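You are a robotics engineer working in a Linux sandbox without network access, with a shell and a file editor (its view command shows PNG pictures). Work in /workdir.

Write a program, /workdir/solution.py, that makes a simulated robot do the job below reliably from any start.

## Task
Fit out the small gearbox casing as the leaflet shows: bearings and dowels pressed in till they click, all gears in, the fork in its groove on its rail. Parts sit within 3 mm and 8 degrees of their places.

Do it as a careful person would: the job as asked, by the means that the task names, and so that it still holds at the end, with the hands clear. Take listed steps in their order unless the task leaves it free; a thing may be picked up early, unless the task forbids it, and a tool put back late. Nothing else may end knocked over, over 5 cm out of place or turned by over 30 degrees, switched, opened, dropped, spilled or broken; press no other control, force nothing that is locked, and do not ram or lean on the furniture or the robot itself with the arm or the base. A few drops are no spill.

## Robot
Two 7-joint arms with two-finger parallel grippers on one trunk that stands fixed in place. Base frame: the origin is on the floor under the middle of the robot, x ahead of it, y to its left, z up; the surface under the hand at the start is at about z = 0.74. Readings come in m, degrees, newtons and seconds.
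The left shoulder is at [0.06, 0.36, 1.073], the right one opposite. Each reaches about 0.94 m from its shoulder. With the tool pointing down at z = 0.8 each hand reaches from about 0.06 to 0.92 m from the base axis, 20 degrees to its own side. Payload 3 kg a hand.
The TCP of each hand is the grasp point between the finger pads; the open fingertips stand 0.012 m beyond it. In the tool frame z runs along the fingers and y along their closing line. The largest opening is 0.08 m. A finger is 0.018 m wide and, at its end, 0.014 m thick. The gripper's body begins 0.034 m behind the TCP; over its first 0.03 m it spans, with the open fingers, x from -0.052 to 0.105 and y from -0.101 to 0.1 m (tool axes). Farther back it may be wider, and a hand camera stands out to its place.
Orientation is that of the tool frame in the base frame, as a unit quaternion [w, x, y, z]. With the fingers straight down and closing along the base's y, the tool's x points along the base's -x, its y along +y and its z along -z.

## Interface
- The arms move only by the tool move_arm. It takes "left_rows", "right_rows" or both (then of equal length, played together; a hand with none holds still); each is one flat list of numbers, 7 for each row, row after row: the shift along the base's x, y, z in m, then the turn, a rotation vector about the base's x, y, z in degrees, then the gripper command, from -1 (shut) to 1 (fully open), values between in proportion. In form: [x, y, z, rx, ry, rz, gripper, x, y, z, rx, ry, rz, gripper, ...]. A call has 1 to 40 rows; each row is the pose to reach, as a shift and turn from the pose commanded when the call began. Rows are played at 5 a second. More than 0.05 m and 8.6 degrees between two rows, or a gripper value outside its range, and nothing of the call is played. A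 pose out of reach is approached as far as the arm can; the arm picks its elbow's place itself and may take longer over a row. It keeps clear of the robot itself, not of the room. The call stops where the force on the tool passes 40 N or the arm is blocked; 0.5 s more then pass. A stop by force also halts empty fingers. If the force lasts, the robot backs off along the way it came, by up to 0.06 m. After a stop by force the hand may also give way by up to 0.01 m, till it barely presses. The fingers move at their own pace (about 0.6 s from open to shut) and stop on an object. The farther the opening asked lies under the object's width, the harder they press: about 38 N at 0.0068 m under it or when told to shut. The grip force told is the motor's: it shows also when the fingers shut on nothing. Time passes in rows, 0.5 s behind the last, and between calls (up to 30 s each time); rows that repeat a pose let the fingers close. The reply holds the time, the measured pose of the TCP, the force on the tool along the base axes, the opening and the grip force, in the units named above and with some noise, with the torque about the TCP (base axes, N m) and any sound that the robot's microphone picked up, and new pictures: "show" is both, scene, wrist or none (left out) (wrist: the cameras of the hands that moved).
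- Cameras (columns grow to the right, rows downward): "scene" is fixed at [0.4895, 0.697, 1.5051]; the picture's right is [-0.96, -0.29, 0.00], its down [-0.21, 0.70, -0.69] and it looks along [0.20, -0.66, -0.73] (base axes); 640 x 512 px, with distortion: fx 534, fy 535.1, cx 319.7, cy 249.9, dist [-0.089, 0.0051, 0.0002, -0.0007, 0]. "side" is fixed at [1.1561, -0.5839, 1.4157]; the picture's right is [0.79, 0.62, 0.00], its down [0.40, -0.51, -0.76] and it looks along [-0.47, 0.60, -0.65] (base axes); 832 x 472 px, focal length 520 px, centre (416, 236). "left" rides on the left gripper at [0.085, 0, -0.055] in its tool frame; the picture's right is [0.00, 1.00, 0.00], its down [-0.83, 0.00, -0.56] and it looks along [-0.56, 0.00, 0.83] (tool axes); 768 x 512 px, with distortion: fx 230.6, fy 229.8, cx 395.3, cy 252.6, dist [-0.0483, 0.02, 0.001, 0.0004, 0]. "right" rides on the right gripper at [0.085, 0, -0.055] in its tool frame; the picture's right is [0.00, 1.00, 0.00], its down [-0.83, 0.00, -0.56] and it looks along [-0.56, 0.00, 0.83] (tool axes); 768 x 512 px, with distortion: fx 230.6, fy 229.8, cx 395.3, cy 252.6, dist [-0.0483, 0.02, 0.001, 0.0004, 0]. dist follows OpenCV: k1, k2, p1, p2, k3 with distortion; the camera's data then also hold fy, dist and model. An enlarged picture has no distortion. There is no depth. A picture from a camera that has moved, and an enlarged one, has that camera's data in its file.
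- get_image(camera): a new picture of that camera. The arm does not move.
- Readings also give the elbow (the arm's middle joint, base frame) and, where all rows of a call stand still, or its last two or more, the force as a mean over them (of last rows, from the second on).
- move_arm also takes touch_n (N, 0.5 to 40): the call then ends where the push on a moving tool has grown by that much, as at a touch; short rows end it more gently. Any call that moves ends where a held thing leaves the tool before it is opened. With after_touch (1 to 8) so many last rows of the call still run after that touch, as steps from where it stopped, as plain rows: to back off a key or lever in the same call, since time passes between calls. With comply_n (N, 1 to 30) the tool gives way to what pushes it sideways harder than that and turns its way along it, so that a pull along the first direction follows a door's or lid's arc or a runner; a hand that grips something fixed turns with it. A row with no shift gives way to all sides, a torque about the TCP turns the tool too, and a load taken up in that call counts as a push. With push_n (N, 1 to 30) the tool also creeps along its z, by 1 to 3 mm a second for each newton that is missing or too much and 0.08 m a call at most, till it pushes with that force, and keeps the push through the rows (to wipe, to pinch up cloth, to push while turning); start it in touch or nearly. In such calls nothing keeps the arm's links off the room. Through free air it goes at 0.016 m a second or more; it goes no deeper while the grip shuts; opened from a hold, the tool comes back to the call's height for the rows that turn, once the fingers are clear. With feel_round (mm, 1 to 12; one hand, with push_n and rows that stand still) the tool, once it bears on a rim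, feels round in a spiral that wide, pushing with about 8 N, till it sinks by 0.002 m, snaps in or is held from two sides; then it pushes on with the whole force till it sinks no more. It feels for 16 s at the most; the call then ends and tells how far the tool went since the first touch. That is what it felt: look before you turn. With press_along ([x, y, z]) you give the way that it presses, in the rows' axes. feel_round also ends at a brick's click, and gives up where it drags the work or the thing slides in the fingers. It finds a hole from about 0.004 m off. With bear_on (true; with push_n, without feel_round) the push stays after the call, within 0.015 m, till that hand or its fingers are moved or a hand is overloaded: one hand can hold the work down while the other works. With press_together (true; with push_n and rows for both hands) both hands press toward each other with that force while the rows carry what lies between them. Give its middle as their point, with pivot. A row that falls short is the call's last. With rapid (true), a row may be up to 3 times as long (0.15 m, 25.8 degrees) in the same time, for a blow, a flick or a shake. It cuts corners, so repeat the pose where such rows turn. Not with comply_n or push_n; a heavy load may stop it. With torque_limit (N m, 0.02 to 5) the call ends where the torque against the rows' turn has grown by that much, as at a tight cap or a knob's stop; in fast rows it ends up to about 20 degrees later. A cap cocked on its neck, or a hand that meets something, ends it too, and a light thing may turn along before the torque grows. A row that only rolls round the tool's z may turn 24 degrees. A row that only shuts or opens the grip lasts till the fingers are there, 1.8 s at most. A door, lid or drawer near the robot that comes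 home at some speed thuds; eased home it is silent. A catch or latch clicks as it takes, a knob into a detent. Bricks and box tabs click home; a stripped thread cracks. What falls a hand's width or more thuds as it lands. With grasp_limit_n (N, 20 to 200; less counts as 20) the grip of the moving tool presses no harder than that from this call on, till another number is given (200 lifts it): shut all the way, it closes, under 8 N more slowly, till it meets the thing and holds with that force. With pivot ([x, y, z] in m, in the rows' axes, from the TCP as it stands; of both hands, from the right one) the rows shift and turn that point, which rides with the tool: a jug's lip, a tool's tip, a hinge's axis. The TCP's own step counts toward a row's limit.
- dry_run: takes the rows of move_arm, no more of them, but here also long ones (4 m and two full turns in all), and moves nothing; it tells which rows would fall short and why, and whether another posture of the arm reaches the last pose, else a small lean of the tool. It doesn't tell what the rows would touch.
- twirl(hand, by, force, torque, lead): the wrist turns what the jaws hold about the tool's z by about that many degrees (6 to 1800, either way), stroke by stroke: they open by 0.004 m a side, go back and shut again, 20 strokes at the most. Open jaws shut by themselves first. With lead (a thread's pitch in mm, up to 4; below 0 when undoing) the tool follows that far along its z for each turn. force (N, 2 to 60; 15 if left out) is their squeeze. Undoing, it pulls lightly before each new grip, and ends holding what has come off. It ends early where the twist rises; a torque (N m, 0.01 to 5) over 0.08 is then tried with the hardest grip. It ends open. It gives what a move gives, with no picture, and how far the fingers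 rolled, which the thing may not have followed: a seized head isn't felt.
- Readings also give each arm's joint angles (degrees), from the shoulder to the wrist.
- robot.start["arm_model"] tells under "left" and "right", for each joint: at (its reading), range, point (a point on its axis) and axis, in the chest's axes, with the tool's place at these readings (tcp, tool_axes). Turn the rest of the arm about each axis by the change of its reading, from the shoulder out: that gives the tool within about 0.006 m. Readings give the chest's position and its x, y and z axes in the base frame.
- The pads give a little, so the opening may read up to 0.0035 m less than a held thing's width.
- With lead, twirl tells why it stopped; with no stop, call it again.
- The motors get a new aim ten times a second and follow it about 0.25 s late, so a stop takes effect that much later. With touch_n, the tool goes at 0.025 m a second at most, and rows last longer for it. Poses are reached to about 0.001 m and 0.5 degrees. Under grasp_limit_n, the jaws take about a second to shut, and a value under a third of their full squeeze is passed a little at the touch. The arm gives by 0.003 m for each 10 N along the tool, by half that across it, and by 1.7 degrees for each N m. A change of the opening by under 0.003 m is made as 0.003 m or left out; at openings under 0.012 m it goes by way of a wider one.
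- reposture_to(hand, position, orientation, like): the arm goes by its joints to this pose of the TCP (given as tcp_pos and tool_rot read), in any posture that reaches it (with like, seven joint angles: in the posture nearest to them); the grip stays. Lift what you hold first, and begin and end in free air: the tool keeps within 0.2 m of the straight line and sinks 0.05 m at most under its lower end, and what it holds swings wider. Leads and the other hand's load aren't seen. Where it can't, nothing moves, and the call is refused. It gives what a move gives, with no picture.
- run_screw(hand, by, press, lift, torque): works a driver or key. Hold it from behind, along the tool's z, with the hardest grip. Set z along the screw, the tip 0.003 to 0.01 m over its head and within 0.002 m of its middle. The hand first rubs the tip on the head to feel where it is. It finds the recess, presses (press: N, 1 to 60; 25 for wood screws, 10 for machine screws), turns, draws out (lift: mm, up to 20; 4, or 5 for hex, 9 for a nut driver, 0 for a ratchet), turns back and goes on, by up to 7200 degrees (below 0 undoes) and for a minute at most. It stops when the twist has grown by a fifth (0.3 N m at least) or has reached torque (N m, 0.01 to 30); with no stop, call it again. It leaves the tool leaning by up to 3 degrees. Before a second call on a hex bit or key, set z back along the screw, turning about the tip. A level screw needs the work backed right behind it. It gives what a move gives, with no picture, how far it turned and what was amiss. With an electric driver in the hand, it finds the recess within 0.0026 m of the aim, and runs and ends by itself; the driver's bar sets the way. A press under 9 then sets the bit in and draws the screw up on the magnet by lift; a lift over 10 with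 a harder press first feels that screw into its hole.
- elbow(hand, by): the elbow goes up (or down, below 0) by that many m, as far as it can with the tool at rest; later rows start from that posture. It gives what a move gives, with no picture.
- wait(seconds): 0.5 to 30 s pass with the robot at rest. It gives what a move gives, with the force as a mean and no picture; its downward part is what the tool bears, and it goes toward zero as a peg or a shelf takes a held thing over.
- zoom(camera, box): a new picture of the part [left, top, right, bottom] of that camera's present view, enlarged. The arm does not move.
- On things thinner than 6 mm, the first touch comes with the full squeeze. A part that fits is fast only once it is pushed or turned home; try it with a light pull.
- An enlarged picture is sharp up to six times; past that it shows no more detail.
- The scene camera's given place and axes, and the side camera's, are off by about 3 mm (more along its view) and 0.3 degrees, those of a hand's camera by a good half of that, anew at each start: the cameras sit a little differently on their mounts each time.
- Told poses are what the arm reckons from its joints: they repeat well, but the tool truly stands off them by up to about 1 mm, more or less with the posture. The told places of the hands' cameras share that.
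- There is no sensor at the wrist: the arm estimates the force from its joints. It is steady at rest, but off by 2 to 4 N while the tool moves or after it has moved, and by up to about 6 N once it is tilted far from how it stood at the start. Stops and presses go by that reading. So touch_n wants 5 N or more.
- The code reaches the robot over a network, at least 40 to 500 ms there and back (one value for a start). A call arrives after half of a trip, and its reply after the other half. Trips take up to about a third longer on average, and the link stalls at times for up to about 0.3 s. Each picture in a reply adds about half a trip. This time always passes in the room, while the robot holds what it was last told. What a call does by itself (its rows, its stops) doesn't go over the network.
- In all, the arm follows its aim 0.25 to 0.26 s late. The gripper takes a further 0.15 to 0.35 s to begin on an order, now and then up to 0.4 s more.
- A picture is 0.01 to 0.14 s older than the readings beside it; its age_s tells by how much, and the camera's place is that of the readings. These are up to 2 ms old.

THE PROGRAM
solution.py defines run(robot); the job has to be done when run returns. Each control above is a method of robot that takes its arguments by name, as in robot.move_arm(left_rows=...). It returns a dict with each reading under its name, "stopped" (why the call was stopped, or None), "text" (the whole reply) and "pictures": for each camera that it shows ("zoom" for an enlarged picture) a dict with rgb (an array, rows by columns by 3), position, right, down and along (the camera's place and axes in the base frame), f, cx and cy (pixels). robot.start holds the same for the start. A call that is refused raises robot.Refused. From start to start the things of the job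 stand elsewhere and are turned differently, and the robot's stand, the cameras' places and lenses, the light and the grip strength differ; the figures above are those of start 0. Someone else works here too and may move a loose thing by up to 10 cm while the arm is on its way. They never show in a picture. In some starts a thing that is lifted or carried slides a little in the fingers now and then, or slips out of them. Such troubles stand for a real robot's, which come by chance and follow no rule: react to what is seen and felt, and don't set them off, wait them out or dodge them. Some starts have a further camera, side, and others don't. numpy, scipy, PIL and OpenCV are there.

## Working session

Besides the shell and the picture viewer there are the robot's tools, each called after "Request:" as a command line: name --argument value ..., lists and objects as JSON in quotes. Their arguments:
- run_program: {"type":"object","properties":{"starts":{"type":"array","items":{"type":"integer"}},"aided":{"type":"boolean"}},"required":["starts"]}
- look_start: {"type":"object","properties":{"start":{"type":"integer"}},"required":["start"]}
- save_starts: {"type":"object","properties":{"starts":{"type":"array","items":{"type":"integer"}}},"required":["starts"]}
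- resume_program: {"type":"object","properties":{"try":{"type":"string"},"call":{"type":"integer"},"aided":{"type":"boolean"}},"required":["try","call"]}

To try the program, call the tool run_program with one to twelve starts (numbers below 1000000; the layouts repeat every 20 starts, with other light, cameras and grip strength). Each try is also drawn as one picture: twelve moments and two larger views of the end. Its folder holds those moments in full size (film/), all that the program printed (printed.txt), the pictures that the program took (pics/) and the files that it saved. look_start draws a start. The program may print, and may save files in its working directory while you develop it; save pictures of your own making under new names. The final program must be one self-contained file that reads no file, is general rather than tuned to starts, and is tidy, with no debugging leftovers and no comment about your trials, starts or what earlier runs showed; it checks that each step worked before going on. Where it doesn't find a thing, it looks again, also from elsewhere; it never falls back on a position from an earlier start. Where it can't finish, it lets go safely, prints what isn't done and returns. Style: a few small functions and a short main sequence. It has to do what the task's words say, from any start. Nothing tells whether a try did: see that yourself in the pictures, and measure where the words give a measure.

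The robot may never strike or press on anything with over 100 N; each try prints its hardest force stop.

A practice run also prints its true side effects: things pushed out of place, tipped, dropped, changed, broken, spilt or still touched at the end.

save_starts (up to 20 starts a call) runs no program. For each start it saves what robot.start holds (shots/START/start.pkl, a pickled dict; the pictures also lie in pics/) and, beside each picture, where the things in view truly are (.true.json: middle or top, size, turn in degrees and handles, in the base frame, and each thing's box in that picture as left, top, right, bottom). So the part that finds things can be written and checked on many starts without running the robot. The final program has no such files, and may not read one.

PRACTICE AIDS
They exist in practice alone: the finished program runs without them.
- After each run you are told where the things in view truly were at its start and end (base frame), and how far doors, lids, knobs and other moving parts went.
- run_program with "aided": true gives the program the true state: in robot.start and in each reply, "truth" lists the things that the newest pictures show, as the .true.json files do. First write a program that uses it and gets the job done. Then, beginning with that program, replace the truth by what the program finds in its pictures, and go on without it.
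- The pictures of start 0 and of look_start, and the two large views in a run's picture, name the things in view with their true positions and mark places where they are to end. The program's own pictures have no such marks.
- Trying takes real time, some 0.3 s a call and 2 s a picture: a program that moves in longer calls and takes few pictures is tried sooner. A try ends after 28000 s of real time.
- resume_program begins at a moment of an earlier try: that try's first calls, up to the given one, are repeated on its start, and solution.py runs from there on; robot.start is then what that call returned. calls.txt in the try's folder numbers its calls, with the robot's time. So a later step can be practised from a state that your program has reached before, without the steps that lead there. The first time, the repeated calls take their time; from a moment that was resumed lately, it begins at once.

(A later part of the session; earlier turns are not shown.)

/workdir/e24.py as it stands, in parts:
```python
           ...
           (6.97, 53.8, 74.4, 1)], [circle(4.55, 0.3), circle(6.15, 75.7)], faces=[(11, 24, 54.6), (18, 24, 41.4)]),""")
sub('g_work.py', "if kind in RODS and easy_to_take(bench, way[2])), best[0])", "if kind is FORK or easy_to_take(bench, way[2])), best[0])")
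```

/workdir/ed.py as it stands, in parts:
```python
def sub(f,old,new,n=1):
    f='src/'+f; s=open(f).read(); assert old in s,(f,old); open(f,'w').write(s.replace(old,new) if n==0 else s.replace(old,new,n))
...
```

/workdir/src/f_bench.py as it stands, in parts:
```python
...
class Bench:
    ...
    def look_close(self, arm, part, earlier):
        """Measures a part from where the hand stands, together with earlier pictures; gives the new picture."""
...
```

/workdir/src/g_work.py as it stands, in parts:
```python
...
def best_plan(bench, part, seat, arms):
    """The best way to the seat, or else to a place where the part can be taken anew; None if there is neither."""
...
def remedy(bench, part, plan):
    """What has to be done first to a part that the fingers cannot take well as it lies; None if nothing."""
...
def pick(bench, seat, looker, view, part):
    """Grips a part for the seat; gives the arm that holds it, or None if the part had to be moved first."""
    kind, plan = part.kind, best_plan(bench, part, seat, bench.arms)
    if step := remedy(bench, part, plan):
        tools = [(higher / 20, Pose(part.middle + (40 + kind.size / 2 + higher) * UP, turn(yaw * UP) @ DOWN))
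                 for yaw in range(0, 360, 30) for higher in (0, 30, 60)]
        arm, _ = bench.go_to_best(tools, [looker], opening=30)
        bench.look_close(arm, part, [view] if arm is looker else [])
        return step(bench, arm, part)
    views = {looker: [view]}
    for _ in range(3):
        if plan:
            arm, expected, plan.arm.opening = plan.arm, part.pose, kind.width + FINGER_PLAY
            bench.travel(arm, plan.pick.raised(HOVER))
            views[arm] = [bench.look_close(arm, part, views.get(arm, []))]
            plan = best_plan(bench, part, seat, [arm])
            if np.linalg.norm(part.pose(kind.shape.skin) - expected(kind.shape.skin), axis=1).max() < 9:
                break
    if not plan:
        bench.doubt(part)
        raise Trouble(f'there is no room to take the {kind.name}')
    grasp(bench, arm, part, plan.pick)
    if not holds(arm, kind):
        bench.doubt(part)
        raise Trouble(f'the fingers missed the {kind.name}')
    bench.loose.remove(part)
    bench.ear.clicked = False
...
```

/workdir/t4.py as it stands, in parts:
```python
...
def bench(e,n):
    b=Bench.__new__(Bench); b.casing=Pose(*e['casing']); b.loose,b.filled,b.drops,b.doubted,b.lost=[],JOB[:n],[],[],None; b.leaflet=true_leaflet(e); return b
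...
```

```bash
cd /workdir && cat src/e_plan.py src/c_detect.py
```

```text
def widened(heights, margin):
    return cv2.dilate(heights, cv2.getStructuringElement(cv2.MORPH_ELLIPSE, (2 * margin + 1,) * 2))


class Relief:
    """The height of everything on the bench, on a millimetre grid in the casing's frame."""

    CORNER, SIZE = np.array([-450, -800]), (900, 1600)

    def __init__(self, casing, leaflet, parts, target=None):
        self.frame = casing.inv()
        bare = np.zeros(self.SIZE, np.float32)
        for x0, x1, y0, y1, top in FIXTURES:
            (i0, j0), (i1, j1) = self.cells((x0, y0)), self.cells((x1, y1))
            bare[i0:i1 + 1, j0:j1 + 1] = top
        wall = [self.cells(WALL)[:, ::-1].astype(np.int32)]
        cv2.polylines(cv2.fillPoly(bare, wall, 27), wall, True, 55.7, 9)
        for r, _, top, _, x, y in sorted(CASING.solids.tolist(), key=lambda solid: solid[2]):
            cv2.circle(bare, self.cells((x, y))[::-1].tolist(), round(r), top, -1)
        others = self.heaped(bare, [leaflet(Leaflet.cloud())] + [part.cloud for part in parts if part is not target])
        self.maps = {1: widened(self.heaped(others, [target.cloud] if target else []), 1),
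                     3: widened(others, 3), 8: widened(others, 8)}

    def cells(self, pts):
        return np.clip(np.rint(np.asarray(pts)[..., :2] - self.CORNER).astype(int), 0, np.subtract(self.SIZE, 1))

    def heaped(self, heights, clouds):
        heights = heights.copy()
        for pts in map(self.frame, clouds):
            np.maximum.at(heights, tuple(self.cells(pts).T), pts[:, 2].astype(np.float32))
        return heights

    def gaps(self, pose, pts, margin):
        """How far these points, placed at that pose, stand above what lies within the margin around them."""
        pts = (self.frame * pose)(pts)
        return pts[:, 2] - self.maps[margin][tuple(self.cells(pts).T)]

    def gap(self, pose, pts, margin):
        return float(self.gaps(pose, pts, margin).min())

    def chance(self, part):
        """1 if a part could rest at its pose, less if it would tip over, and 0 if it would lie deep in something."""
        cloud = part.cloud
        touching = cloud[self.gaps(Pose(), cloud, 3) < 6] - cloud.mean(0)
        steady = (touching @ circle(1, 0)[:, :3].T > -4).any(0).all()
        return (np.mean(self.gaps(Pose(), cloud, 1) < -8) < 0.2) * (1 if steady else 0.75)

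    def crowding(self, tool, opening):
        """A cost that grows as the hand comes near things beside it."""
        return sum(weight * np.clip(-self.gap(tool, hand_points(opening), margin) / 4, 0, 1)
                   for margin, weight in ((1, 30), (3, 1.2), (8, 0.4)))

    def free_spots(self, near, room=32):
        """Places all over the board that have that much room on all sides, those close to a point first."""
        x0, x1, y0, y1, top = np.add(FIXTURES[0], 0.8 * room * np.array([1, -1, 1, -1, 0]))
        grid = np.array([(x, y, top) for x in spaced(x0, x1, 10) for y in spaced(y0, y1, 10)])
        spots, area = [], disc(room, 0.1, 6, filled=True)
        for spot in sorted(self.frame.inv()(grid), key=lambda spot: np.linalg.norm(spot - near)):
            if all(apart(spot, other) > 35 for other in spots) and self.gap(Pose(spot), area, 8) > 0:
                spots.append(spot)
        if not spots:
            raise Trouble('there is no free place on the board')
        return spots


TIP_GAP, FINGER_PLAY, FORK_RUN = 0.7, 6, 28
WAYPOINTS = [(20, -165, 0), (-100, -140, 0), (-115, -25, 0), (-90, 115, 0), (20, 150, 0)]


class Plan(NamedTuple):
    """How a part gets to a seat: the tool's pose at the pick, the part in the tool, and the part in the casing."""

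    cost: float
    arm: Arm
    kind: Kind
    pick: Pose
    hold: Pose
    seat: Seat
    home: Pose


def flipped(kind, pose):
    return pose * Pose(kind.shape.height * UP, turn((180, 0, 0)))


def unrolled(pose):
    """The same place of a round part, with its y axis level."""
    return Pose(pose.pos, leaning(pose.heading, pose.tilt))


def grips(part):
    """Part poses and tool poses that pinch the part across its axis, with the tool's pitch against that axis."""
    kind = part.kind
    poses = [part.pose if kind is FORK or part.pose.tilt < 3 else unrolled(part.pose)]
    if kind.two_way:
        poses.append(flipped(kind, poses[0]))
    for pose in poses:
        pitches = [p for p in range(-85, 86, 5) if abs(p) < max(pose.tilt + 5, 21) and (p % 10 == 0 or abs(p) > 50)]
        for pitch in pitches:
            for spin in range(0, 360, 15):
                over_plate = 7 * (kind is FORK and 15 < spin % 180 < 165)
                tool = pose * Pose((kind.grip + over_plate) * UP, leaning(spin, pitch) @ DOWN)
                if tool.tilt > 139 and abs(tool.rot[2, 1]) < 0.25:
                    yield pose, tool, pitch


def contact(kind, hold):
    """The length of the part's side that the pads bear on when they hold it so."""
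    x, _, z = hold(np.outer(np.arange(1, kind.shape.height, 0.5), UP)).T
    return 0.5 * np.count_nonzero((np.abs(x) < 8) & (z > -5) & (z < 11.5))


def pinches(relief, part):
    """The ways to pinch a part where it lies: cost, tool pose, the part in the tool, and a name for that hold."""
    kind, opening = part.kind, part.kind.width + FINGER_PLAY
    for number, (pose, tool, pitch) in enumerate(grips(part)):
        tool = tool.raised(max(0, TIP_GAP - relief.gap(tool, hand_points(opening), 1)))
        hold = tool.inv() * pose
        bite, lean = contact(kind, hold), (180 - tool.tilt) / 40
        if bite >= 2.5:
            weak = 4 / bite + (kind in SHAFTS) * max(0, 11 - bite) / 3
            awkward = lean + 0.6 * lean ** 2 + 10 * tool.rot[2, 1] ** 2
            hidden_prongs = (kind is FORK) * max(0, -hold.rot[0, 0])
            cost = weak + awkward + hidden_prongs + relief.crowding(tool, opening)
            yield cost, tool, hold, number if kind is FORK else pitch


def picks(arm, options):
    """The arm's best pinch for each hold: cost, tool pose, the part in the tool, and the joint angles."""
    best = {}
    for (cost, tool, hold, name), strain, angles in zip(options, *arm.rehearse([option[1] for option in options])):
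        cost += strain + arm.effort(tool)
        if cost < best.get(name, (8,))[0]:
            best[name] = cost, tool, hold, angles
    return best.values()


def shortfall(relief, tool, kind):
    """How far above the pose that has the part home the fingers must let go."""
    return max(0.5, TIP_GAP - relief.gap(tool, hand_points(kind.width + FINGER_PLAY), 1))


def places(relief, casing, seat, hold):
    """The cost and the part's pose in the casing for each turn at which a part held so can go into its seat."""
    for spin in [0] if seat.kind is FORK else range(0, 360, 15):
        home = seat.pose * Pose(rot=turn(spin * UP))
        tool = casing * home * hold.inv()
        short = shortfall(relief, tool, seat.kind)
        if seat.mouth - seat.foot - short > np.clip(seat.kind.shape.height / 5, 2.5, 5):
            crowding = relief.crowding(tool.raised(short), seat.kind.width + FINGER_PLAY)
            low_camera = max(0, (tool.pos - tool(CAMERA_AT))[2] + 15) / 25
            yield short / 15 + crowding + low_camera + 0.6 * ((180 - tool.tilt) / 45) ** 2, home


def plans(arms, options, relief, casing, seats):
    """All workable ways to take a part by one of these pinches to one of these seats."""
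    for arm in arms if options else ():
        ways = [(Plan(cost + more, arm, seat.kind, pick, hold, seat, home), pick, casing * home * hold.inv(), angles)
                for cost, pick, hold, angles in picks(arm, options)
                for seat in seats for more, home in places(relief, casing, seat, hold)]
        if ways:
            own, starts, goals, angles = zip(*ways)
            for plan, goal, strain in zip(own, goals, arm.rehearse(goals, starts=starts, angles=angles)[0]):
                if strain < 6:
                    yield plan._replace(cost=plan.cost + strain + plan.pick.angle_to(goal) / 800)


def byway(arm, casing, goal):
    """The tool poses by which a part is carried round the open casing, where that is worth the way."""
    def measured(route):
        pts = np.array([arm.pose.pos, *route, goal.pos]) * (1, 1, 0)
        lengths = np.linalg.norm(np.diff(pts, axis=0), axis=1) + 30
        over = in_casing(casing.inv()(np.linspace(pts[:-1], pts[1:], 30)), 15).mean(0)
        return lengths @ (1 + 6 * over), route, np.cumsum(lengths) / lengths.sum()

    first, last = arm.coords(arm.pose), arm.coords(goal)
    routes = (route for count in range(5) for route in itertools.permutations(casing(WAYPOINTS), count))
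    _, route, shares = cheapest(map(measured, routes))
    between = first + np.outer(shares, last - first)
    poses = [Pose((*point[:2], coords[2]), tool_rot(coords)) for point, coords in zip(route, between)]
    return [pose for pose in poses if arm.strain(pose.raised(max(0, TABLE_Z + 160 - pose.pos[2]))) < 4]


def find_casing(view):
    """The casing's pose from its grey outline and then its edges, and how well the picture bears it out."""
    cells = np.mgrid[-380:381:2, -380:381:2]
    middle = view.ground_point(np.array(view.rgb.shape[1::-1]) / 2, TABLE_Z + 50)
    plane = middle + np.stack([*cells, 0 * cells[0]], -1)
    grey = view.sample(view.colours()['grey'], plane) * view.shows(plane)
    patch = np.stack([*np.mgrid[-150:151:2, -150:151:2], np.zeros((151, 151))], -1)
    tries = []
    for yaw in range(-180, 180, 5):
        local = patch @ turn(yaw * UP)
        template = (2.0 * in_casing(local, 3) - in_casing(local, 25)).astype(np.float32)
        _, score, _, (j, i) = cv2.minMaxLoc(cv2.matchTemplate(grey, template, cv2.TM_CCORR))
        tries.append((score, yaw, plane[i + 75, j + 75] - 50 * UP))
    results = []
    for _, yaw, pos in sorted(tries, key=lambda t: -t[0])[:5]:
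        pose = Pose(pos, turn(yaw * UP))
        pose = pose.shifted(view.sweep(view.visible(CASING, pose), 10))
        results.append(fit([view], CASING, pose, (6, 6, 3, 0.2, 0.2, 4), reaches=(3, 2, 1.4, 1, 0.7)))
    return max(results, key=by_quality)


def find_leaflet(view, casing):
    """The pose behind the casing at which the leaflet's border is best seen as grey against the wood."""
    grey, tries = view.colours()['grey'], []
    shifts = np.mgrid[100:270:2.5, -220:100:4, 0:1].reshape(3, -1).T @ casing.rot.T
    for yaw in range(-26, 27):
        pose = casing * Pose(rot=turn(yaw * UP))
        inner, outer = (view.sample(grey, shifts[:, None] + pose(Leaflet.border(inward))) for inward in (3, -3))
        scores = (inner - outer).mean(1)
        tries.append((pose.shifted(shifts[scores.argmax()]), scores.max()))
    return max(tries, key=by_quality)


def at_rest(kind, pose, casing):
    """The pose made exactly upright or lying where it is nearly so, or where a dowel has nothing to lean on."""
    middle, slack = kind.core.mean(0), 10 if kind is DOWEL else 110 / kind.size
    flat_ground = np.ptp(ground(casing, pose(middle) + circle(16, 0)[:, :3])) == 0
    alone = kind is DOWEL and flat_ground and not in_casing(casing.inv()(pose(middle)), 35)
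    for tilt, more in ((0, 15), (180, 15), (90, 55)):
        if abs(pose.tilt - tilt) < slack + alone * more:
            rot = turn(unit(np.cross(UP, pose.axis)) * (tilt - pose.tilt)) @ pose.rot
            return Pose(pose(middle) - rot @ middle, rot)
    return None


class Part:
    """A part where it was seen from an eye point; a score near 1 is as good a match as is usual for its kind."""

    def __init__(self, kind, pose, score=1.0, eye=np.zeros(3)):
        self.kind, self.pose, self.score, self.eye = kind, pose, score, eye

    @property
    def middle(self):
        return self.pose(self.kind.core.mean(0))

    @property
    def cloud(self):
        return self.pose(self.kind.cloud)

    def same_as(self, other, slack=8):
        return self.kind is other.kind and np.linalg.norm(self.middle - other.middle) < slack

    def covers(self, other, eye):
        """Whether this part stands in the same place of a picture as the other."""
        pts = other.pose(other.kind.core)
        behind = self.pose.inv()(pts + 150 * unit(pts - eye))
        return self.kind.shape.hides(behind, self.pose.inv()(eye)).mean() > 0.4


class Finder:
    """Looks for loose parts in a picture laid flat on the bench: spots by colour, poses by edge direction, a fit."""

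    CELL, SPAN, LEAST = 1.2, 14, 0.65

    def __init__(self, view, casing, leaflet, fitted, around, radius):
        self.view, self.casing, self.leaflet, self.around, self.radius = view, casing, leaflet, around, radius
        self.fitted, things = fitted, [(CASING, casing)] + [(part.kind.shape, part.pose) for part in fitted]
        self.backdrop = np.vstack([view.visible(*thing, set(things) - {thing}) for thing in things])
        self.colours, half = view.colours(), int((radius + 70) / self.CELL)
        self.corner = np.array([*(around[:2] - half * self.CELL), casing.pos[2] + 20])
        rows, columns = np.mgrid[:2 * half, :2 * half]
        plane = self.corner + self.CELL * np.dstack([rows, columns, 0 * rows])
        shown = view.shows(plane).astype(np.float32)
        log = view.sample(view.blurred(0.7 * self.CELL * view.scale(around)), plane)
        gx, gy = cv2.Sobel(log, -1, 0, 1, scale=0.25), cv2.Sobel(log, -1, 1, 0, scale=0.25)
        slopes = shown * [contrast(gx * np.cos(a) + gy * np.sin(a), 0) for a in np.arange(8) * np.pi / 8]
        self.busy = (slopes / (slopes + 0.25)).max(0)
        layers = [cv2.GaussianBlur(cv2.dilate(self.busy * (s / (slopes.max(0) + 1e-6)) ** 4, np.ones((2, 2))),
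                                   (0, 0), 0.7, borderType=cv2.BORDER_REPLICATE) for s in slopes]
        self.masks = {name: shown * view.sample(mask, plane) for name, mask in self.colours.items()}
        layers = np.concatenate([layers - 0.5 * np.mean(layers, 0), list(self.masks.values())]).astype(np.float32)
        padded = np.pad(layers, ((0, 0), (self.SPAN, self.SPAN), (self.SPAN, self.SPAN)))
        self.windows = np.lib.stride_tricks.sliding_window_view(padded, (2 * self.SPAN + 1,) * 2, (1, 2))

    def at_height(self, pts, z):
        """The points at that height that lie on the same lines of sight."""
        eye = self.view.eye
        return eye + (pts - eye) * (z - eye[2]) / np.minimum(pts[..., 2:] - eye[2], -1)

    def cells(self, pts):
        return (self.at_height(pts, self.corner[2]) - self.corner)[..., :2] / self.CELL

    def windows_at(self, layer, pts):
        return self.windows[(layer, *np.clip(np.rint(self.cells(pts)).astype(int), 0, len(self.busy) - 1).T)]

    def spots(self, colour):
        """The middles of coloured patches with edges in them, large ones first."""
        mask = self.masks[colour] * np.clip(cv2.GaussianBlur(self.busy, (0, 0), 8) / 0.15, 0, 1) ** 2
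        spots = []
        for sigma, least in ((20, 0.3), (11, 0.13), (6, 0.25), (2.5, 0.3)):
            level = cv2.GaussianBlur(mask, (0, 0), sigma)
            for cell in np.argwhere((level == cv2.dilate(level, np.ones((15, 15)))) & (level > least)):
                spot = self.corner + self.CELL * np.append(cell, 0)
                if apart(spot, self.around) < self.radius + 20 and all(
                        np.linalg.norm(spot - other) > 9 for other in spots):
                    spots.append(spot)
        return spots

    def levels(self, spot, relief):
        """The heights that a part seen at the spot may rest on; with a relief, also what is in line behind it."""
        levels = set(np.round(ground(self.casing, spot + 18 * circle(1, 0)[::4, :3]), 1))
        if relief:
            sight = self.at_height(spot, self.casing.pos[2] + np.c_[np.arange(100, 0, -1)])
            behind = sight[relief.gaps(Pose(), sight, 1) < 0][:1, 2]
            levels.update(z for z in behind if z > max(levels) + 6)
        return levels

    def guesses(self, kind, rest, spot, levels):
        """The poses at all headings in which a part rests so, with its coloured core on the spot."""
        core = kind.core.mean(0)
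        reach = kind.rim[0] if kind is FORK else abs(rest[0, 2]) * (kind.shape.height / 2 + 14)
        count = max(8, int(reach)) if reach else 1
        for yaw in np.arange(count) * (180 if kind.two_way and abs(rest[2, 2]) < 0.01 else 360) / count:
            rot = turn(yaw * UP) @ rest
            rise = (rot @ core)[2] - (kind.shape.skin @ rot[2]).min()
            for level in levels:
                yield Pose(self.at_height(spot, level + rise) - rot @ core, rot)

    def match(self, kind, pose):
        """Slides a guess over the picture; returns its best score and pose."""
        core = pose(kind.core)
        filled = self.windows_at(8 + list(self.masks).index(kind.colour), core).mean(0) / kind.fill
        edges = self.view.visible(kind.shape, pose) if filled.max() > 0.7 else []
        if len(edges) < 20:
            return 0, pose
        along = self.cells(edges[:, :3] + edges[:, 3:6]) - self.cells(edges[:, :3])
        layer = np.round(np.arctan2(along[:, 0], -along[:, 1]) / np.pi * 8).astype(int) % 8
        weight = (np.sqrt(edges[:, 6]) * np.linalg.norm(along, axis=1)).astype(np.float32)
        score = np.tensordot(weight / weight.sum(), self.windows_at(layer, edges[:, :3]), 1) * np.minimum(filled, 1)
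        shift = self.CELL * np.append(np.subtract(np.unravel_index(score.argmax(), score.shape), self.SPAN), 0)
        middle = core.mean(0)
        pose = pose.shifted(self.at_height(self.at_height(middle, self.corner[2]) + shift, middle[2]) - middle)
        skin = pose(kind.shape.skin[::3])
        rests = abs((skin[:, 2] - ground(self.casing, skin)).min()) < 4
        return score.max() * (1 if rests else 0.9), pose

    def confirm(self, kind, pose):
        """Fits a pose and scores it by its colour and its edges, with those of each direction counting alike."""
        view, spread, screens = self.view, [3] * 3 + [300 / kind.size] * 3, [(Blocks, self.casing)]
        pose, quality = fit([view], kind.shape, pose, spread, screens=screens, reaches=(1.8, 1.2, 0.8, 0.8))
        if kind is DOWEL and (rest := at_rest(kind, pose, self.casing)):
            pose, quality = fit([view], kind.shape, rest, (3, 3, 3, 1, 1, 10), None, screens, (1.8, 1.2, 0.8, 0.8))
        edges = view.visible(kind.shape, pose, screens)
        if kind.likeness(quality, pose, view) < 0.5 or len(edges) < 15 or self.on_leaflet(edges[:, :3]):
            return Part(kind, pose, 0)
        across, agree = view.agreement(edges)
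        weight = edges[:, 6] * view.lengths(edges)
        group = np.rint(np.arctan2(*view.axes[:2] @ across.T) / np.pi * 4).astype(int) % 4
        even = np.mean(np.bincount(group, agree * weight, 4) / (np.bincount(group, weight, 4) + 0.5))
        filled = view.sample(self.colours[kind.colour], pose(kind.core)[None]).mean()
        score = kind.likeness(min(quality, 1.25 * even), pose, view) * min(filled / kind.fill, 1)
        mere_circle = kind in RODS and pose.tilt > 12 and abs(unit(pose.pos - view.eye) @ pose.axis) > 0.96
        return Part(kind, pose, score * self.opacity(kind, pose) * (0.6 if mere_circle else 1), view.eye)

    def opacity(self, kind, pose):
        """1 for a large part that hides the edges behind it; down to a half if the picture shows them even so."""
        edges = self.backdrop[self.backdrop[:, 6] >= 0.7]
        hidden = edges[kind.shape.hides(pose.inv()(edges[:, :3]), pose.inv()(self.view.eye))]
        if kind.size < 50 or len(hidden) == 0:
            return 1
        return 1 - np.clip(2.5 * np.sum(self.view.agreement(hidden)[1] - 0.33) / (len(hidden) + 10), 0, 0.5)

    def evidence(self, part):
        """How much of the picture a part explains."""
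        length = self.view.lengths(self.view.visible(part.kind.shape, part.pose)).sum()
        return (min(part.score, 1.05) - 0.55) * length ** 0.6

    def on_leaflet(self, pts):
        """Whether the leaflet shows where many of these points would."""
        return Leaflet.hides(self.leaflet.inv()(pts), self.leaflet.inv()(self.view.eye)).mean() > 0.3

    def on_casing(self, spot):
        """Whether the casing itself shows at that spot."""
        rim, foot, eye = self.casing.inv()([*self.at_height(spot, self.casing.pos[2] + np.c_[[55, 25]]), self.view.eye])
        return in_casing(rim, 4) or in_casing(foot) or CASING.hides(foot[None], eye)[0]

    def again(self, hints):
        """The parts that are looked for just where they were or may be."""
        return [self.confirm(hint.kind, self.match(hint.kind, hint.pose)[1]) for hint in hints
                if self.view.shows(hint.middle)]

    def search(self, kinds, known, relief=None, inside=False):
        """Candidates of those kinds besides the known parts, outside the casing or also inside it.

        With a relief they may have fallen, and lie any way up on whatever it holds.
        """
        found = []
        for colour in sorted({kind.colour for kind in kinds}):
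            for spot in self.spots(colour):
                probe = Part(DOWEL, Pose(spot - DOWEL.core.mean(0)))
                if any(p.covers(probe, self.view.eye) for p in self.fitted + known + found if p.score > 0.95):
                    continue
                if self.on_leaflet(self.at_height(spot, self.casing.pos[2] + np.c_[[50]])):
                    continue
                if colour == 'grey' and not inside and self.on_casing(spot):
                    continue
                levels = self.levels(spot, relief)
                for kind in (k for k in kinds if k.colour == colour):
                    best = [max((self.match(kind, pose) for pose in self.guesses(kind, rest, spot, levels)),
                                key=lambda match: match[0]) for rest in kind.rests + kind.odd_rests * bool(relief)]
                    least = max(0.15, 0.8 * max(score for score, _ in best))
                    found += [self.confirm(kind, pose) for score, pose in best if score > least]
        if relief:
            found += [self.confirm(part.kind, part.pose) for part in found if part.score > 0.55]
        return found

    def choose(self, found):
        """The candidates that best explain the picture and are seen whole."""
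        view, kept = self.view, []
        for part in sorted((p for p in found if p.score > self.LEAST), key=self.evidence, reverse=True):
            if not any(other.covers(part, view.eye) or part.covers(other, view.eye) for other in kept) and not any(
                    other.covers(part, view.eye) or other.same_as(part, 15) for other in self.fitted):
                kept.append(part)
        return [part for part in kept if view.shows(part.pose(part.kind.shape.skin)).all()
                and apart(part.middle, self.around) < self.radius and on_table(self.casing.inv()(part.middle))]
```

```bash
cd /workdir && cat show.sh; cat x8.py; ls; ls tries 2>/dev/null | tail -5
```

```text
#!/bin/bash
grep -v " pic " runs/$1/log.txt | awk -v a=$2 -v b=$3 '$1>=a && $1<=b' | sed 's/  */ /g; s/the force on the tool changed by as much as was asked.*/touch/; s/; the commanded pose.*//; s/stopped in row/stop/; s/ g [0-9.]* q [^ ]*//; s/push_n,feel_round,press_along/FEEL/; s/the \(left\|right\) tool went since the first touch/went/' | cut -c1-${4:-200}
ARM_MODEL = {'left': {'at': [7.79, -14.97, 7.98, 131.19, 2.27, 63.68, 14.53], 'range': [[-164.0, 164.0], [-99.0, 99.0], [-164.0, 164.0], [6.0, 174.0], [-164.0, 164.0], [-33.0, 179.0], [-209.0, 119.0]], 'point': [[0.06, 0.36, 0.0], [0.06, 0.36, 0.0], [-0.0209, 0.3711, 0.3053], [0.0558, 0.349, 0.3264], [0.4236, 0.2506, 0.2298], [0.4236, 0.2506, 0.2298], [0.5087, 0.2287, 0.1228]], 'axis': [[0.0, 0.0, -1.0], [0.1355, 0.9908, 0.0], [0.2559, -0.035, -0.9661], [0.267, 0.963, 0.0359], [-0.8677, 0.2241, 0.4438], [0.2502, 0.9682, 0.0004], [0.0003, -0.0005, 1.0]], 'slides': [False, False, False, False, False, False, False], 'tcp': [0.5087, 0.2287, 0.0228], 'tool_axes': [[-1.0, -0.0007, 0.0003], [-0.0007, 1.0, 0.0005], [-0.0003, 0.0005, -1.0]]},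 'right': {'at': [12.68, 0.42, 6.17, 129.34, -0.07, 50.22, 18.85], 'range': [[-164.0, 164.0], [-99.0, 99.0], [-164.0, 164.0], [6.0, 174.0], [-164.0, 164.0], [-33.0, 179.0], [-209.0, 119.0]], 'point': [[0.06, -0.36, 0.0], [0.06, -0.36, 0.0], [0.0623, -0.3595, 0.316], [0.1403, -0.3328, 0.3154], [0.4696, -0.2202, 0.1332], [0.4696, -0.2202, 0.1332], [0.5529, -0.1917, 0.0262]], 'axis': [[0.0, 0.0, 1.0], [-0.2196, 0.9756, 0.0], [0.0072, 0.0016, 1.0], [-0.3232, 0.9463, 0.0008], [0.7273, 0.2489, -0.6396], [-0.324, 0.9461, -0.0002], [0.0004, -0.0001, -1.0]], 'slides': [False, False, False, False, False, False, False], 'tcp': [0.5529, -0.1917, -0.0738], 'tool_axes': [[-1.0, -0.0009, -0.0004], [-0.0009, 1.0, -0.0001], [0.0004, -0.0001, -1.0]]}}
def run(robot):
    robot.start.setdefault('arm_model', ARM_MODEL)
    bench = Bench(robot); watch(bench, robot)
    bench.filled = JOB[:10]
    for arm in bench.arms:
        arm.opening = arm.width if arm.width < 30 else 80
    bench.casing = Pose((525, 105, 740)); bench.leaflet = bench.casing * Pose((150, -65, 0))
    for arm in bench.arms: bench.travel(arm, arm.rest); note('rest', arm.side, arm.angles)
    for arm in bench.arms: arm.set_opening(80)
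    bench.casing = None
    bench.start()
    bench.loose.append(Part(DOWEL, bench.casing * JOB[11].pose, 1.5))
    print(fit_seat(bench, JOB[10]), fit_seat(bench, JOB[11]))
    finish(bench)
__pycache__
am.py
ba.py
ba2.py
build.py
ccal.py
dev.py
dow.py
drops.py
ds.py
dv.py
e1.py
e10.py
e11.py
e12.py
e13.py
e14.py
e15.py
e16.py
e17.py
e18.py
e19.py
e2.py
e20.py
e21.py
e22.py
e23.py
e24.py
e3.py
e4.py
e5.py
e6.py
e7.py
e8.py
e9.py
ed.py
edge.py
fcal.py
fdiag.py
feval.pkl
feval.py
fix.pkl
fset.py
hev.py
ikfit.py
ins.py
ins2.py
ins3.py
lat.py
lg.py
lib0.py
m1.png
m2.png
mont.py
mount19.npy
mount19b.npy
o1.txt
o2.txt
p1.txt
p2.txt
pcal.py
pics
prs.py
runs
shots
show.sh
sol_014.py
sol_v11.py
sol_v8.py
sol_v9.py
solution.py
solution_final_v12.py
src
src_v1
src_v10
src_v11
src_v12
src_v2
src_v3
src_v4
src_v5
src_v6
src_v7
src_v8
src_v9
start0
t1.py
t10.py
t11.pkl
t11.py
t12.py
t13.py
t14.py
t15.py
t16.py
t17.py
t18.py
t19.py
t19_new.pkl
t19_old.pkl
t2.py
t20.py
t21.pkl
t21.py
t22.pkl
t22.py
t22.txt
t23.py
t24.py
t25.py
t26.py
t27.py
t28.py
t29.py
t3.py
t30.py
t31.py
t4.py
t5.py
t6.py
t7.pkl
t7.py
t8.py
t9.py
tab.py
tarm.py
tdet.py
tlay.py
tomo.py
tplan.py
und.pkl
und.py
und2.py
und3.py
x1.py
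x2.py
x3.py
x4.py
x5.py
x6.py
x7.py
x8.py
x9.py
```

```bash
cd /workdir && grep -v " pic " runs/044_start256/log.txt | grep -n "=====" | tail -20; grep -v " pic " runs/044_start256/log.txt | awk '/===== near dowel/{f=1} f' | sed 's/  */ /g' | cut -c1-190 | head -120
```

```text
145:  401 ===== reverse gear
165:  451 ===== drive shaft
184:  502 ===== selector fork
204:  555 ===== selector rail
226:  606 ===== far dowel
247:  658 ===== far dowel
273:  718 ===== near dowel
283:  751 ===== near dowel
293:  776 ===== near dowel
303:  802 ===== near dowel
313:  832 ===== near dowel
323:  860 ===== near dowel
333:  888 ===== near dowel
343:  918 ===== near dowel
353:  946 ===== near dowel
363:  971 ===== near dowel
373:  998 ===== near dowel
383: 1025 ===== near dowel
393: 1053 ===== near dowel
403: 1081 ===== near dowel
 718 ===== near dowel
 727 seen dowel 0.93 (-34.9 -263.3 13.8) t90
 727 plan 3.8 r pick(y176 t5) place(y-75 t85) -> near dowel contact 5.0
 730 close dowel 0.98 (0.69 0.27 0.69) 89.76
 730 part est (589.4 -307.6 756.5) tilt 90.00 low -1.11 est-true (-0.56 0.38 -0.50) true tilt 90.00
 730 pull clear by 10.00 0.69
 738 mv r 6 touch_n at (594.0 -307.0 765.6) err (0.92 0.53 0.58) 0.00 F (-1.70 -1.00 1.40) w 18.50 g 0.00 q [-4,31,8,128,-12,21,14] 
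 740 plan 2.7 r pick(y-4 t10) place(y-75 t80) -> near dowel contact 13.0
 740 lay 180.00 (628.2 -284.4 766.6 0.00 -0.00 0.81) 0.00 (624.5 -284.5 757.4)
 745 mv r 6 touch_n at (627.2 -283.9 766.7) err (-0.96 0.51 0.08) 0.00 F (-0.90 -0.20 0.70) w 8.40 g 31.10 q [-2,35,8,120,-12,25,15] 
 751 ===== near dowel
 753 seen dowel 1.10 (-1.10 -240.1 12.6) t90
 753 plan none
 756 close dowel 0.94 (0.22 0.31 2.07) 89.86
 756 part est (622.8 -284.4 756.7) tilt 90.00 low -0.92 est-true (-1.19 0.60 -0.32) true tilt 90.00
 756 pull clear by 10.00 0.42
 764 mv r 6 touch_n at (622.8 -284.4 765.0) err (-0.27 0.10 -0.09) 0.00 F (-0.90 0.40 2.10) w 18.20 g 0.10 q [-3,35,10,121,-13,25,15] 
 766 plan 2.7 r pick(y1 t10) place(y-75 t80) -> near dowel contact 13.0
 766 lay 180.00 (624.5 -284.5 766.4 0.00 -0.00 1.16) 0.00 (624.5 -284.5 757.4)
 771 mv r 6 touch_n at (624.5 -284.5 766.4) err (-0.29 -0.21 0.39) 0.00 F (-0.20 0.70 0.50) w 8.80 g 31.70 q [-3,35,10,121,-12,25,15] 
 776 ===== near dowel
 778 seen dowel 1.03 (0.45 -237.4 13.1) t90
 778 plan none
 782 close dowel 0.93 (0.16 0.21 1.68) 89.85
 782 part est (624.5 -281.8 756.5) tilt 90.00 low -1.12 est-true (-0.46 0.21 -0.51) true tilt 90.00
 782 pull clear by 10.00 0.52
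 790 mv r 6 touch_n at (624.5 -281.8 765.0) err (-0.04 0.58 -0.16) 0.00 F (-1.60 -0.80 0.30) w 18.50 g 0.00 q [-2,35,9,121,-13,25,15] 
 791 plan 2.7 r pick(y2 t10) place(y-75 t80) -> near dowel contact 13.0
 791 lay 180.00 (624.5 -284.5 766.6 0.00 -0.00 1.57) 0.00 (624.5 -284.5 757.4)
 796 mv r 6 touch_n at (624.5 -284.5 766.6) err (0.18 0.39 0.12) 0.00 F (0.50 0.50 0.30) w 8.40 g 31.30 q [-2,35,9,121,-12,25,15] 
 802 ===== near dowel
 805 seen dowel 1.04 (0.65 -239.9 12.9) t90
 805 plan none
 808 close dowel 0.93 (0.07 0.01 1.67) 89.81
 808 part est (624.7 -284.5 756.2) tilt 90.00 low -1.39 est-true (-0.33 0.53 -0.78) true tilt 90.00
 808 pull clear by 22.00 0.65
 819 mv r 6 touch_n at (624.7 -284.5 765.0) err (0.72 0.18 0.34) 0.00 F (-0.40 -0.90 -0.60) w 30.40 g 0.30 q [-19,38,24,119,-32,29,-63] 
 820 plan 2.9 r pick(y182 t10) place(y-75 t80) -> near dowel contact 13.0
 820 lay 168.00 (624.5 -284.5 766.9 0.00 -0.00 91.7) 0.00 (624.5 -284.5 757.4)
 827 mv r 6 touch_n at (623.8 -285.0 766.2) err (-0.72 -0.49 -0.75) 0.00 F (-0.80 0.10 0.70) w 21.30 g 31.70 q [-19,38,24,120,-32,29,-63] 
 832 ===== near dowel
 837 seen dowel 1.05 (-0.77 -240.6 12.9) t90
 837 plan none
 840 close dowel 0.94 (0.18 0.39 1.84) 89.88
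 840 part est (623.2 -284.9 756.7) tilt 90.00 low -0.95 est-true (-0.80 0.13 -0.34) true tilt 90.00
 840 pull clear by 10.00 0.43
 848 mv r 6 touch_n at (623.7 -284.7 764.2) err (0.53 0.14 -0.84) 0.00 F (-2.40 0.80 -0.20) w 17.50 g 0.00 q [-5,35,11,121,-16,25,17] 
 850 plan 2.7 r pick(y2 t10) place(y-75 t80) -> near dowel contact 13.0
 850 lay 180.00 (624.5 -284.5 766.5 0.00 -0.00 2.11) 0.00 (624.5 -284.5 757.4)
 855 mv r 6 touch_n at (624.5 -284.5 766.5) err (-0.19 0.07 -0.09) 0.00 F (-0.30 -0.40 2.00) w 8.80 g 31.10 q [-6,35,13,121,-18,26,18] 
 860 ===== near dowel
 862 seen dowel 1.04 (0.33 -240.1 12.5) t90
 862 plan none
 865 close dowel 0.91 (0.17 0.21 2.17) 89.70
 865 part est (624.2 -284.5 756.6) tilt 90.00 low -1.01 est-true (-0.83 0.51 -0.40) true tilt 90.00
 865 pull clear by 22.00 0.46
 876 mv r 6 touch_n at (624.2 -284.5 765.0) err (0.53 0.07 0.16) 0.00 F (-0.80 0.50 1.90) w 30.10 g 0.10 q [-22,39,27,119,-35,30,-60] 
 877 plan 2.9 r pick(y182 t10) place(y-75 t80) -> near dowel contact 13.0
 877 lay 180.00 (624.5 -284.5 766.5 0.00 -0.00 92.1) 0.00 (624.5 -284.5 757.4)
 882 mv r 6 touch_n at (624.5 -284.5 766.5) err (-0.12 0.17 0.15) 0.00 F (-0.50 -0.30 1.00) w 21.30 g 30.90 q [-22,39,27,119,-35,30,-61] 
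 888 ===== near dowel
 892 seen dowel 1.04 (-0.15 -239.7 12.8) t90
 892 plan none
 895 close dowel 0.94 (0.12 0.24 1.88) 89.82
 895 part est (623.8 -284.1 756.5) tilt 90.00 low -1.12 est-true (-0.17 0.89 -0.51) true tilt 90.00
 895 pull clear by 22.00 0.52
 906 mv r 6 touch_n at (623.8 -284.1 765.0) err (0.06 -0.20 -0.04) 0.00 F (-0.50 0.00 1.60) w 30.10 g 0.00 q [-24,40,29,119,-38,30,-58] 
 908 plan 2.9 r pick(y2 t10) place(y-75 t80) -> near dowel contact 13.0
 908 lay 180.00 (624.5 -284.5 766.6 0.00 -0.00 92.2) 0.00 (624.5 -284.5 757.4)
 913 mv r 6 touch_n at (624.5 -284.5 766.6) err (-0.34 -0.52 -0.17) 0.00 F (-0.30 0.00 0.00) w 21.00 g 31.00 q [-24,40,29,119,-38,31,-58] 
 918 ===== near dowel
 922 seen dowel 1.07 (-0.09 -240.5 12.8) t90
 922 plan none
 925 close dowel 0.93 (0.02 0.40 1.86) 89.85
 925 part est (623.8 -284.7 756.4) tilt 90.00 low -1.25 est-true (-0.15 0.28 -0.64) true tilt 90.00
 925 pull clear by 10.00 0.58
 934 mv r 6 touch_n at (623.8 -284.7 765.0) err (0.32 -0.51 -0.10) 0.00 F (-0.50 -0.10 -0.20) w 17.50 g 0.00 q [-11,36,16,120,-23,27,21] 
 935 plan 2.7 r pick(y2 t10) place(y-75 t80) -> near dowel contact 13.0
 935 lay 180.00 (624.5 -284.5 766.8 0.00 -0.00 2.41) 0.00 (624.5 -284.5 757.4)
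 940 mv r 6 touch_n at (624.5 -284.5 766.8) err (-0.05 -0.34 -0.25) 0.00 F (-1.50 -0.70 -0.20) w 8.40 g 31.00 q [-10,36,16,120,-23,27,21] 
 946 ===== near dowel
 948 seen dowel 1.06 (0.15 -240.4 12.9) t90
 948 plan none
 951 close dowel 0.93 (-0.06 0.23 1.78) 89.86
 951 part est (624.1 -284.8 756.2) tilt 90.00 low -1.37 est-true (-0.85 0.22 -0.77) true tilt 90.00
 951 pull clear by 10.00 0.65
 959 mv r 6 touch_n at (624.1 -284.8 765.0) err (0.70 -0.34 -0.18) 0.00 F (-1.70 -0.50 0.90) w 17.50 g 0.10 q [-11,36,17,120,-22,27,20] 
 961 plan 2.7 r pick(y2 t10) place(y-75 t80) -> near dowel contact 13.0
 961 lay 180.00 (624.5 -284.5 766.9 0.00 -0.00 2.48) 0.00 (624.5 -284.5 757.4)
 966 mv r 6 touch_n at (625.4 -285.1 766.7) err (0.83 -0.63 -0.16) 0.00 F (-1.20 -1.40 -0.10) w 8.40 g 31.10 q [-11,36,17,120,-22,27,20] 
 971 ===== near dowel
 974 seen dowel 1.05 (0.62 -240.9 12.8) t90
 974 plan none
 977 close dowel 0.92 (0.10 0.37 2.07) 89.76
 977 part est (624.5 -285.2 756.7) tilt 90.00 low -0.89 est-true (-0.53 0.83 -0.28) true tilt 90.00
 977 pull clear by 10.00 0.40
 986 mv r 6 touch_n at (624.5 -285.2 765.0) err (-0.27 -0.45 -0.79) 0.00 F (-0.90 0.10 0.90) w 17.80 g 0.00 q [-11,36,17,120,-23,26,20] 
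 988 plan 2.7 r pick(y3 t10) place(y-75 t80) -> near dowel contact 13.0
 988 lay 168.00 (624.5 -284.5 766.4 0.00 -0.00 2.69) 0.00 (624.5 -284.5 757.4)
 993 mv r 6 touch_n at (624.2 -285.3 765.6) err (-0.32 -0.82 -0.78) 0.00 F (-0.60 -0.40 -0.10) w 8.80 g 31.10 q [-11,36,17,120,-22,27,20] 
 998 ===== near dowel
 1002 seen dowel 1.03 (0.57 -239.8 12.9) t90
 1002 plan none
 1005 close dowel 0.92 (0.34 0.28 2.03) 89.82
 1005 part est (624.5 -284.1 757.1) tilt 90.00 low -0.55 est-true (-0.55 0.87 0.05) true tilt 90.00
 1005 pull clear by 10.00 0.24
 1013 mv r 6 touch_n at (624.5 -284.1 765.0) err (-0.08 -0.46 -0.36) 0.00 F (-1.60 -0.80 1.60) w 17.80 g 0.00 q [-11,36,17,120,-23,26,21] 
 1014 plan 2.7 r pick(y3 t10) place(y-75 t80) -> near dowel contact 13.0
 1014 lay 180.00 (624.5 -284.5 766.1 0.00 -0.00 2.76) 0.00 (624.5 -284.5 757.4)
 1020 mv r 6 touch_n at (624.5 -284.5 766.1) err (0.05 -0.50 0.18) 0.00 F (-1.00 -1.40 1.10) w 8.80 g 31.10 q [-11,36,17,120,-23,27,20] 
 1025 ===== near dowel
 1027 seen dowel 1.06 (1.05 -242.8 12.9) t90
 1027 plan none
 1030 close dowel 0.93 (0.05 0.48 1.93) 89.86
 1030 part est (625.0 -286.9 756.6) tilt 90.00 low -1.02 est-true (-1.03 0.07 -0.41) true tilt 90.00
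 1030 pull clear by 22.00 0.47
 1042 mv r 6 touch_n at (625.0 -286.9 765.0) err (0.30 -0.76 -0.38) 0.00 F (-0.90 -0.30 0.60) w 30.10 g 0.00 q [-27,41,32,118,-41,32,-58] 
 1043 plan 2.9 r pick(y183 t10) place(y-75 t80) -> near dowel contact 13.0
 1043 lay 168.00 (624.5 -284.5 766.5 0.00 -0.00 92.9) 0.00 (624.5 -284.5 757.4)
 1048 mv r 6 touch_n at (624.3 -285.7 766.3) err (-0.25 -1.19 -0.20) 0.00 F (-1.10 -0.60 0.90) w 21.30 g 31.20 q [-28,41,33,119,-42,32,-57] 
```

```bash
cd /workdir && cat > e25.py <<'EOF'
from ed import *
sub('g_work.py', '''    kind, plan = part.kind, best_plan(bench, part, seat, bench.arms)
    if step := remedy(bench, part, plan):
''', '''    kind, plan, views = part.kind, best_plan(bench, part, seat, bench.arms), {looker: [view]}
    if remedy(bench, part, plan):
''')
sub('g_work.py', '''        bench.look_close(arm, part, [view] if arm is looker else [])
        return step(bench, arm, part)
    views = {looker: [view]}
''', '''        views[arm] = [bench.look_close(arm, part, views.get(arm, []))]
        plan = best_plan(bench, part, seat, bench.arms)
        if step := remedy(bench, part, plan):
            return step(bench, arm, part)
''')
EOF
python e25.py && sed -n '/^def pick(/,/^def holds/p' src/g_work.py && python build.py; grep -n "far dowel\|near dowel" runs/044_start256/calls.txt | head; awk '$0 ~ /./' runs/044_start256/calls.txt | sed -n '1,3p'; grep -n "" runs/044_start256/calls.txt | awk 'NR>330 && NR<420' | cut -c1-120 | head -90
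```

```text
def pick(bench, seat, looker, view, part):
    """Grips a part for the seat; gives the arm that holds it, or None if the part had to be moved first."""
    kind, plan, views = part.kind, best_plan(bench, part, seat, bench.arms), {looker: [view]}
    if remedy(bench, part, plan):
        tools = [(higher / 20, Pose(part.middle + (40 + kind.size / 2 + higher) * UP, turn(yaw * UP) @ DOWN))
                 for yaw in range(0, 360, 30) for higher in (0, 30, 60)]
        arm, _ = bench.go_to_best(tools, [looker], opening=30)
        views[arm] = [bench.look_close(arm, part, views.get(arm, []))]
        plan = best_plan(bench, part, seat, bench.arms)
        if step := remedy(bench, part, plan):
            return step(bench, arm, part)
    for _ in range(3):
        if plan:
            arm, expected, plan.arm.opening = plan.arm, part.pose, kind.width + FINGER_PLAY
            bench.travel(arm, plan.pick.raised(HOVER))
            views[arm] = [bench.look_close(arm, part, views.get(arm, []))]
            plan = best_plan(bench, part, seat, [arm])
            if np.linalg.norm(part.pose(kind.shape.skin) - expected(kind.shape.skin), axis=1).max() < 9:
                break
    if not plan:
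        bench.doubt(part)
        raise Trouble(f'there is no room to take the {kind.name}')
    grasp(bench, arm, part, plan.pick)
    if not holds(arm, kind):
        bench.doubt(part)
        raise Trouble(f'the fingers missed the {kind.name}')
    bench.loose.remove(part)
    bench.ear.clicked = False
    arm.plan = plan._replace(hold=centred(arm.pose.inv() * plan.pick * plan.hold, kind))
    return arm


def holds(arm, kind):
2089 lines
1 0.3 s get_image
2 0.9 s get_image
3 1.6 s zoom
331:331 747.0 s move_arm
332:332 748.9 s move_arm
333:333 750.6 s move_arm
334:334 752.8 s move_arm
335:335 753.2 s zoom
336:336 755.8 s move_arm
337:337 756.2 s zoom
338:338 760.2 s move_arm
339:339 762.0 s move_arm
340:340 764.1 s move_arm
341:341 765.8 s move_arm
342:342 768.6 s move_arm
343:343 770.7 s move_arm
344:344 772.2 s move_arm
345:345 774.1 s move_arm
346:346 775.8 s move_arm
347:347 778.0 s move_arm
348:348 778.4 s zoom
349:349 781.5 s move_arm
350:350 782.0 s zoom
351:351 785.6 s move_arm
352:352 787.4 s move_arm
353:353 789.5 s move_arm
354:354 791.3 s move_arm
355:355 794.2 s move_arm
356:356 796.3 s move_arm
357:357 798.0 s move_arm
358:358 799.9 s move_arm
359:359 801.7 s move_arm
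360:360 803.8 s move_arm
361:361 805.1 s move_arm
362:362 805.5 s zoom
363:363 808.1 s move_arm
364:364 808.5 s zoom
365:365 814.8 s move_arm
366:366 816.5 s move_arm
367:367 818.7 s move_arm
368:368 820.2 s move_arm
369:369 823.1 s move_arm
370:370 824.4 s move_arm
371:371 826.6 s move_arm
372:372 828.1 s move_arm
373:373 830.0 s move_arm
374:374 831.7 s move_arm
375:375 835.8 s move_arm
376:376 837.1 s move_arm
377:377 837.5 s zoom
378:378 840.1 s move_arm
379:379 840.5 s zoom
380:380 844.0 s move_arm
381:381 845.8 s move_arm
382:382 847.9 s move_arm
383:383 849.6 s move_arm
384:384 852.6 s move_arm
385:385 854.7 s move_arm
386:386 856.4 s move_arm
387:387 858.3 s move_arm
388:388 860.0 s move_arm
389:389 861.7 s move_arm
390:390 862.1 s zoom
391:391 864.7 s move_arm
392:392 865.1 s zoom
393:393 871.5 s move_arm
394:394 873.3 s move_arm
395:395 875.5 s move_arm
396:396 877.2 s move_arm
397:397 880.0 s move_arm
398:398 882.2 s move_arm
399:399 883.9 s move_arm
400:400 885.8 s move_arm
401:401 887.5 s move_arm
402:402 891.6 s move_arm
403:403 892.0 s zoom
404:404 895.1 s move_arm
405:405 895.5 s zoom
406:406 901.8 s move_arm
407:407 903.6 s move_arm
408:408 905.7 s move_arm
409:409 907.8 s move_arm
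410:410 910.8 s move_arm
411:411 912.9 s move_arm
412:412 914.6 s move_arm
413:413 916.5 s move_arm
414:414 918.3 s move_arm
415:415 922.4 s move_arm
416:416 922.8 s zoom
417:417 925.3 s move_arm
418:418 925.7 s zoom
419:419 929.8 s move_arm
```

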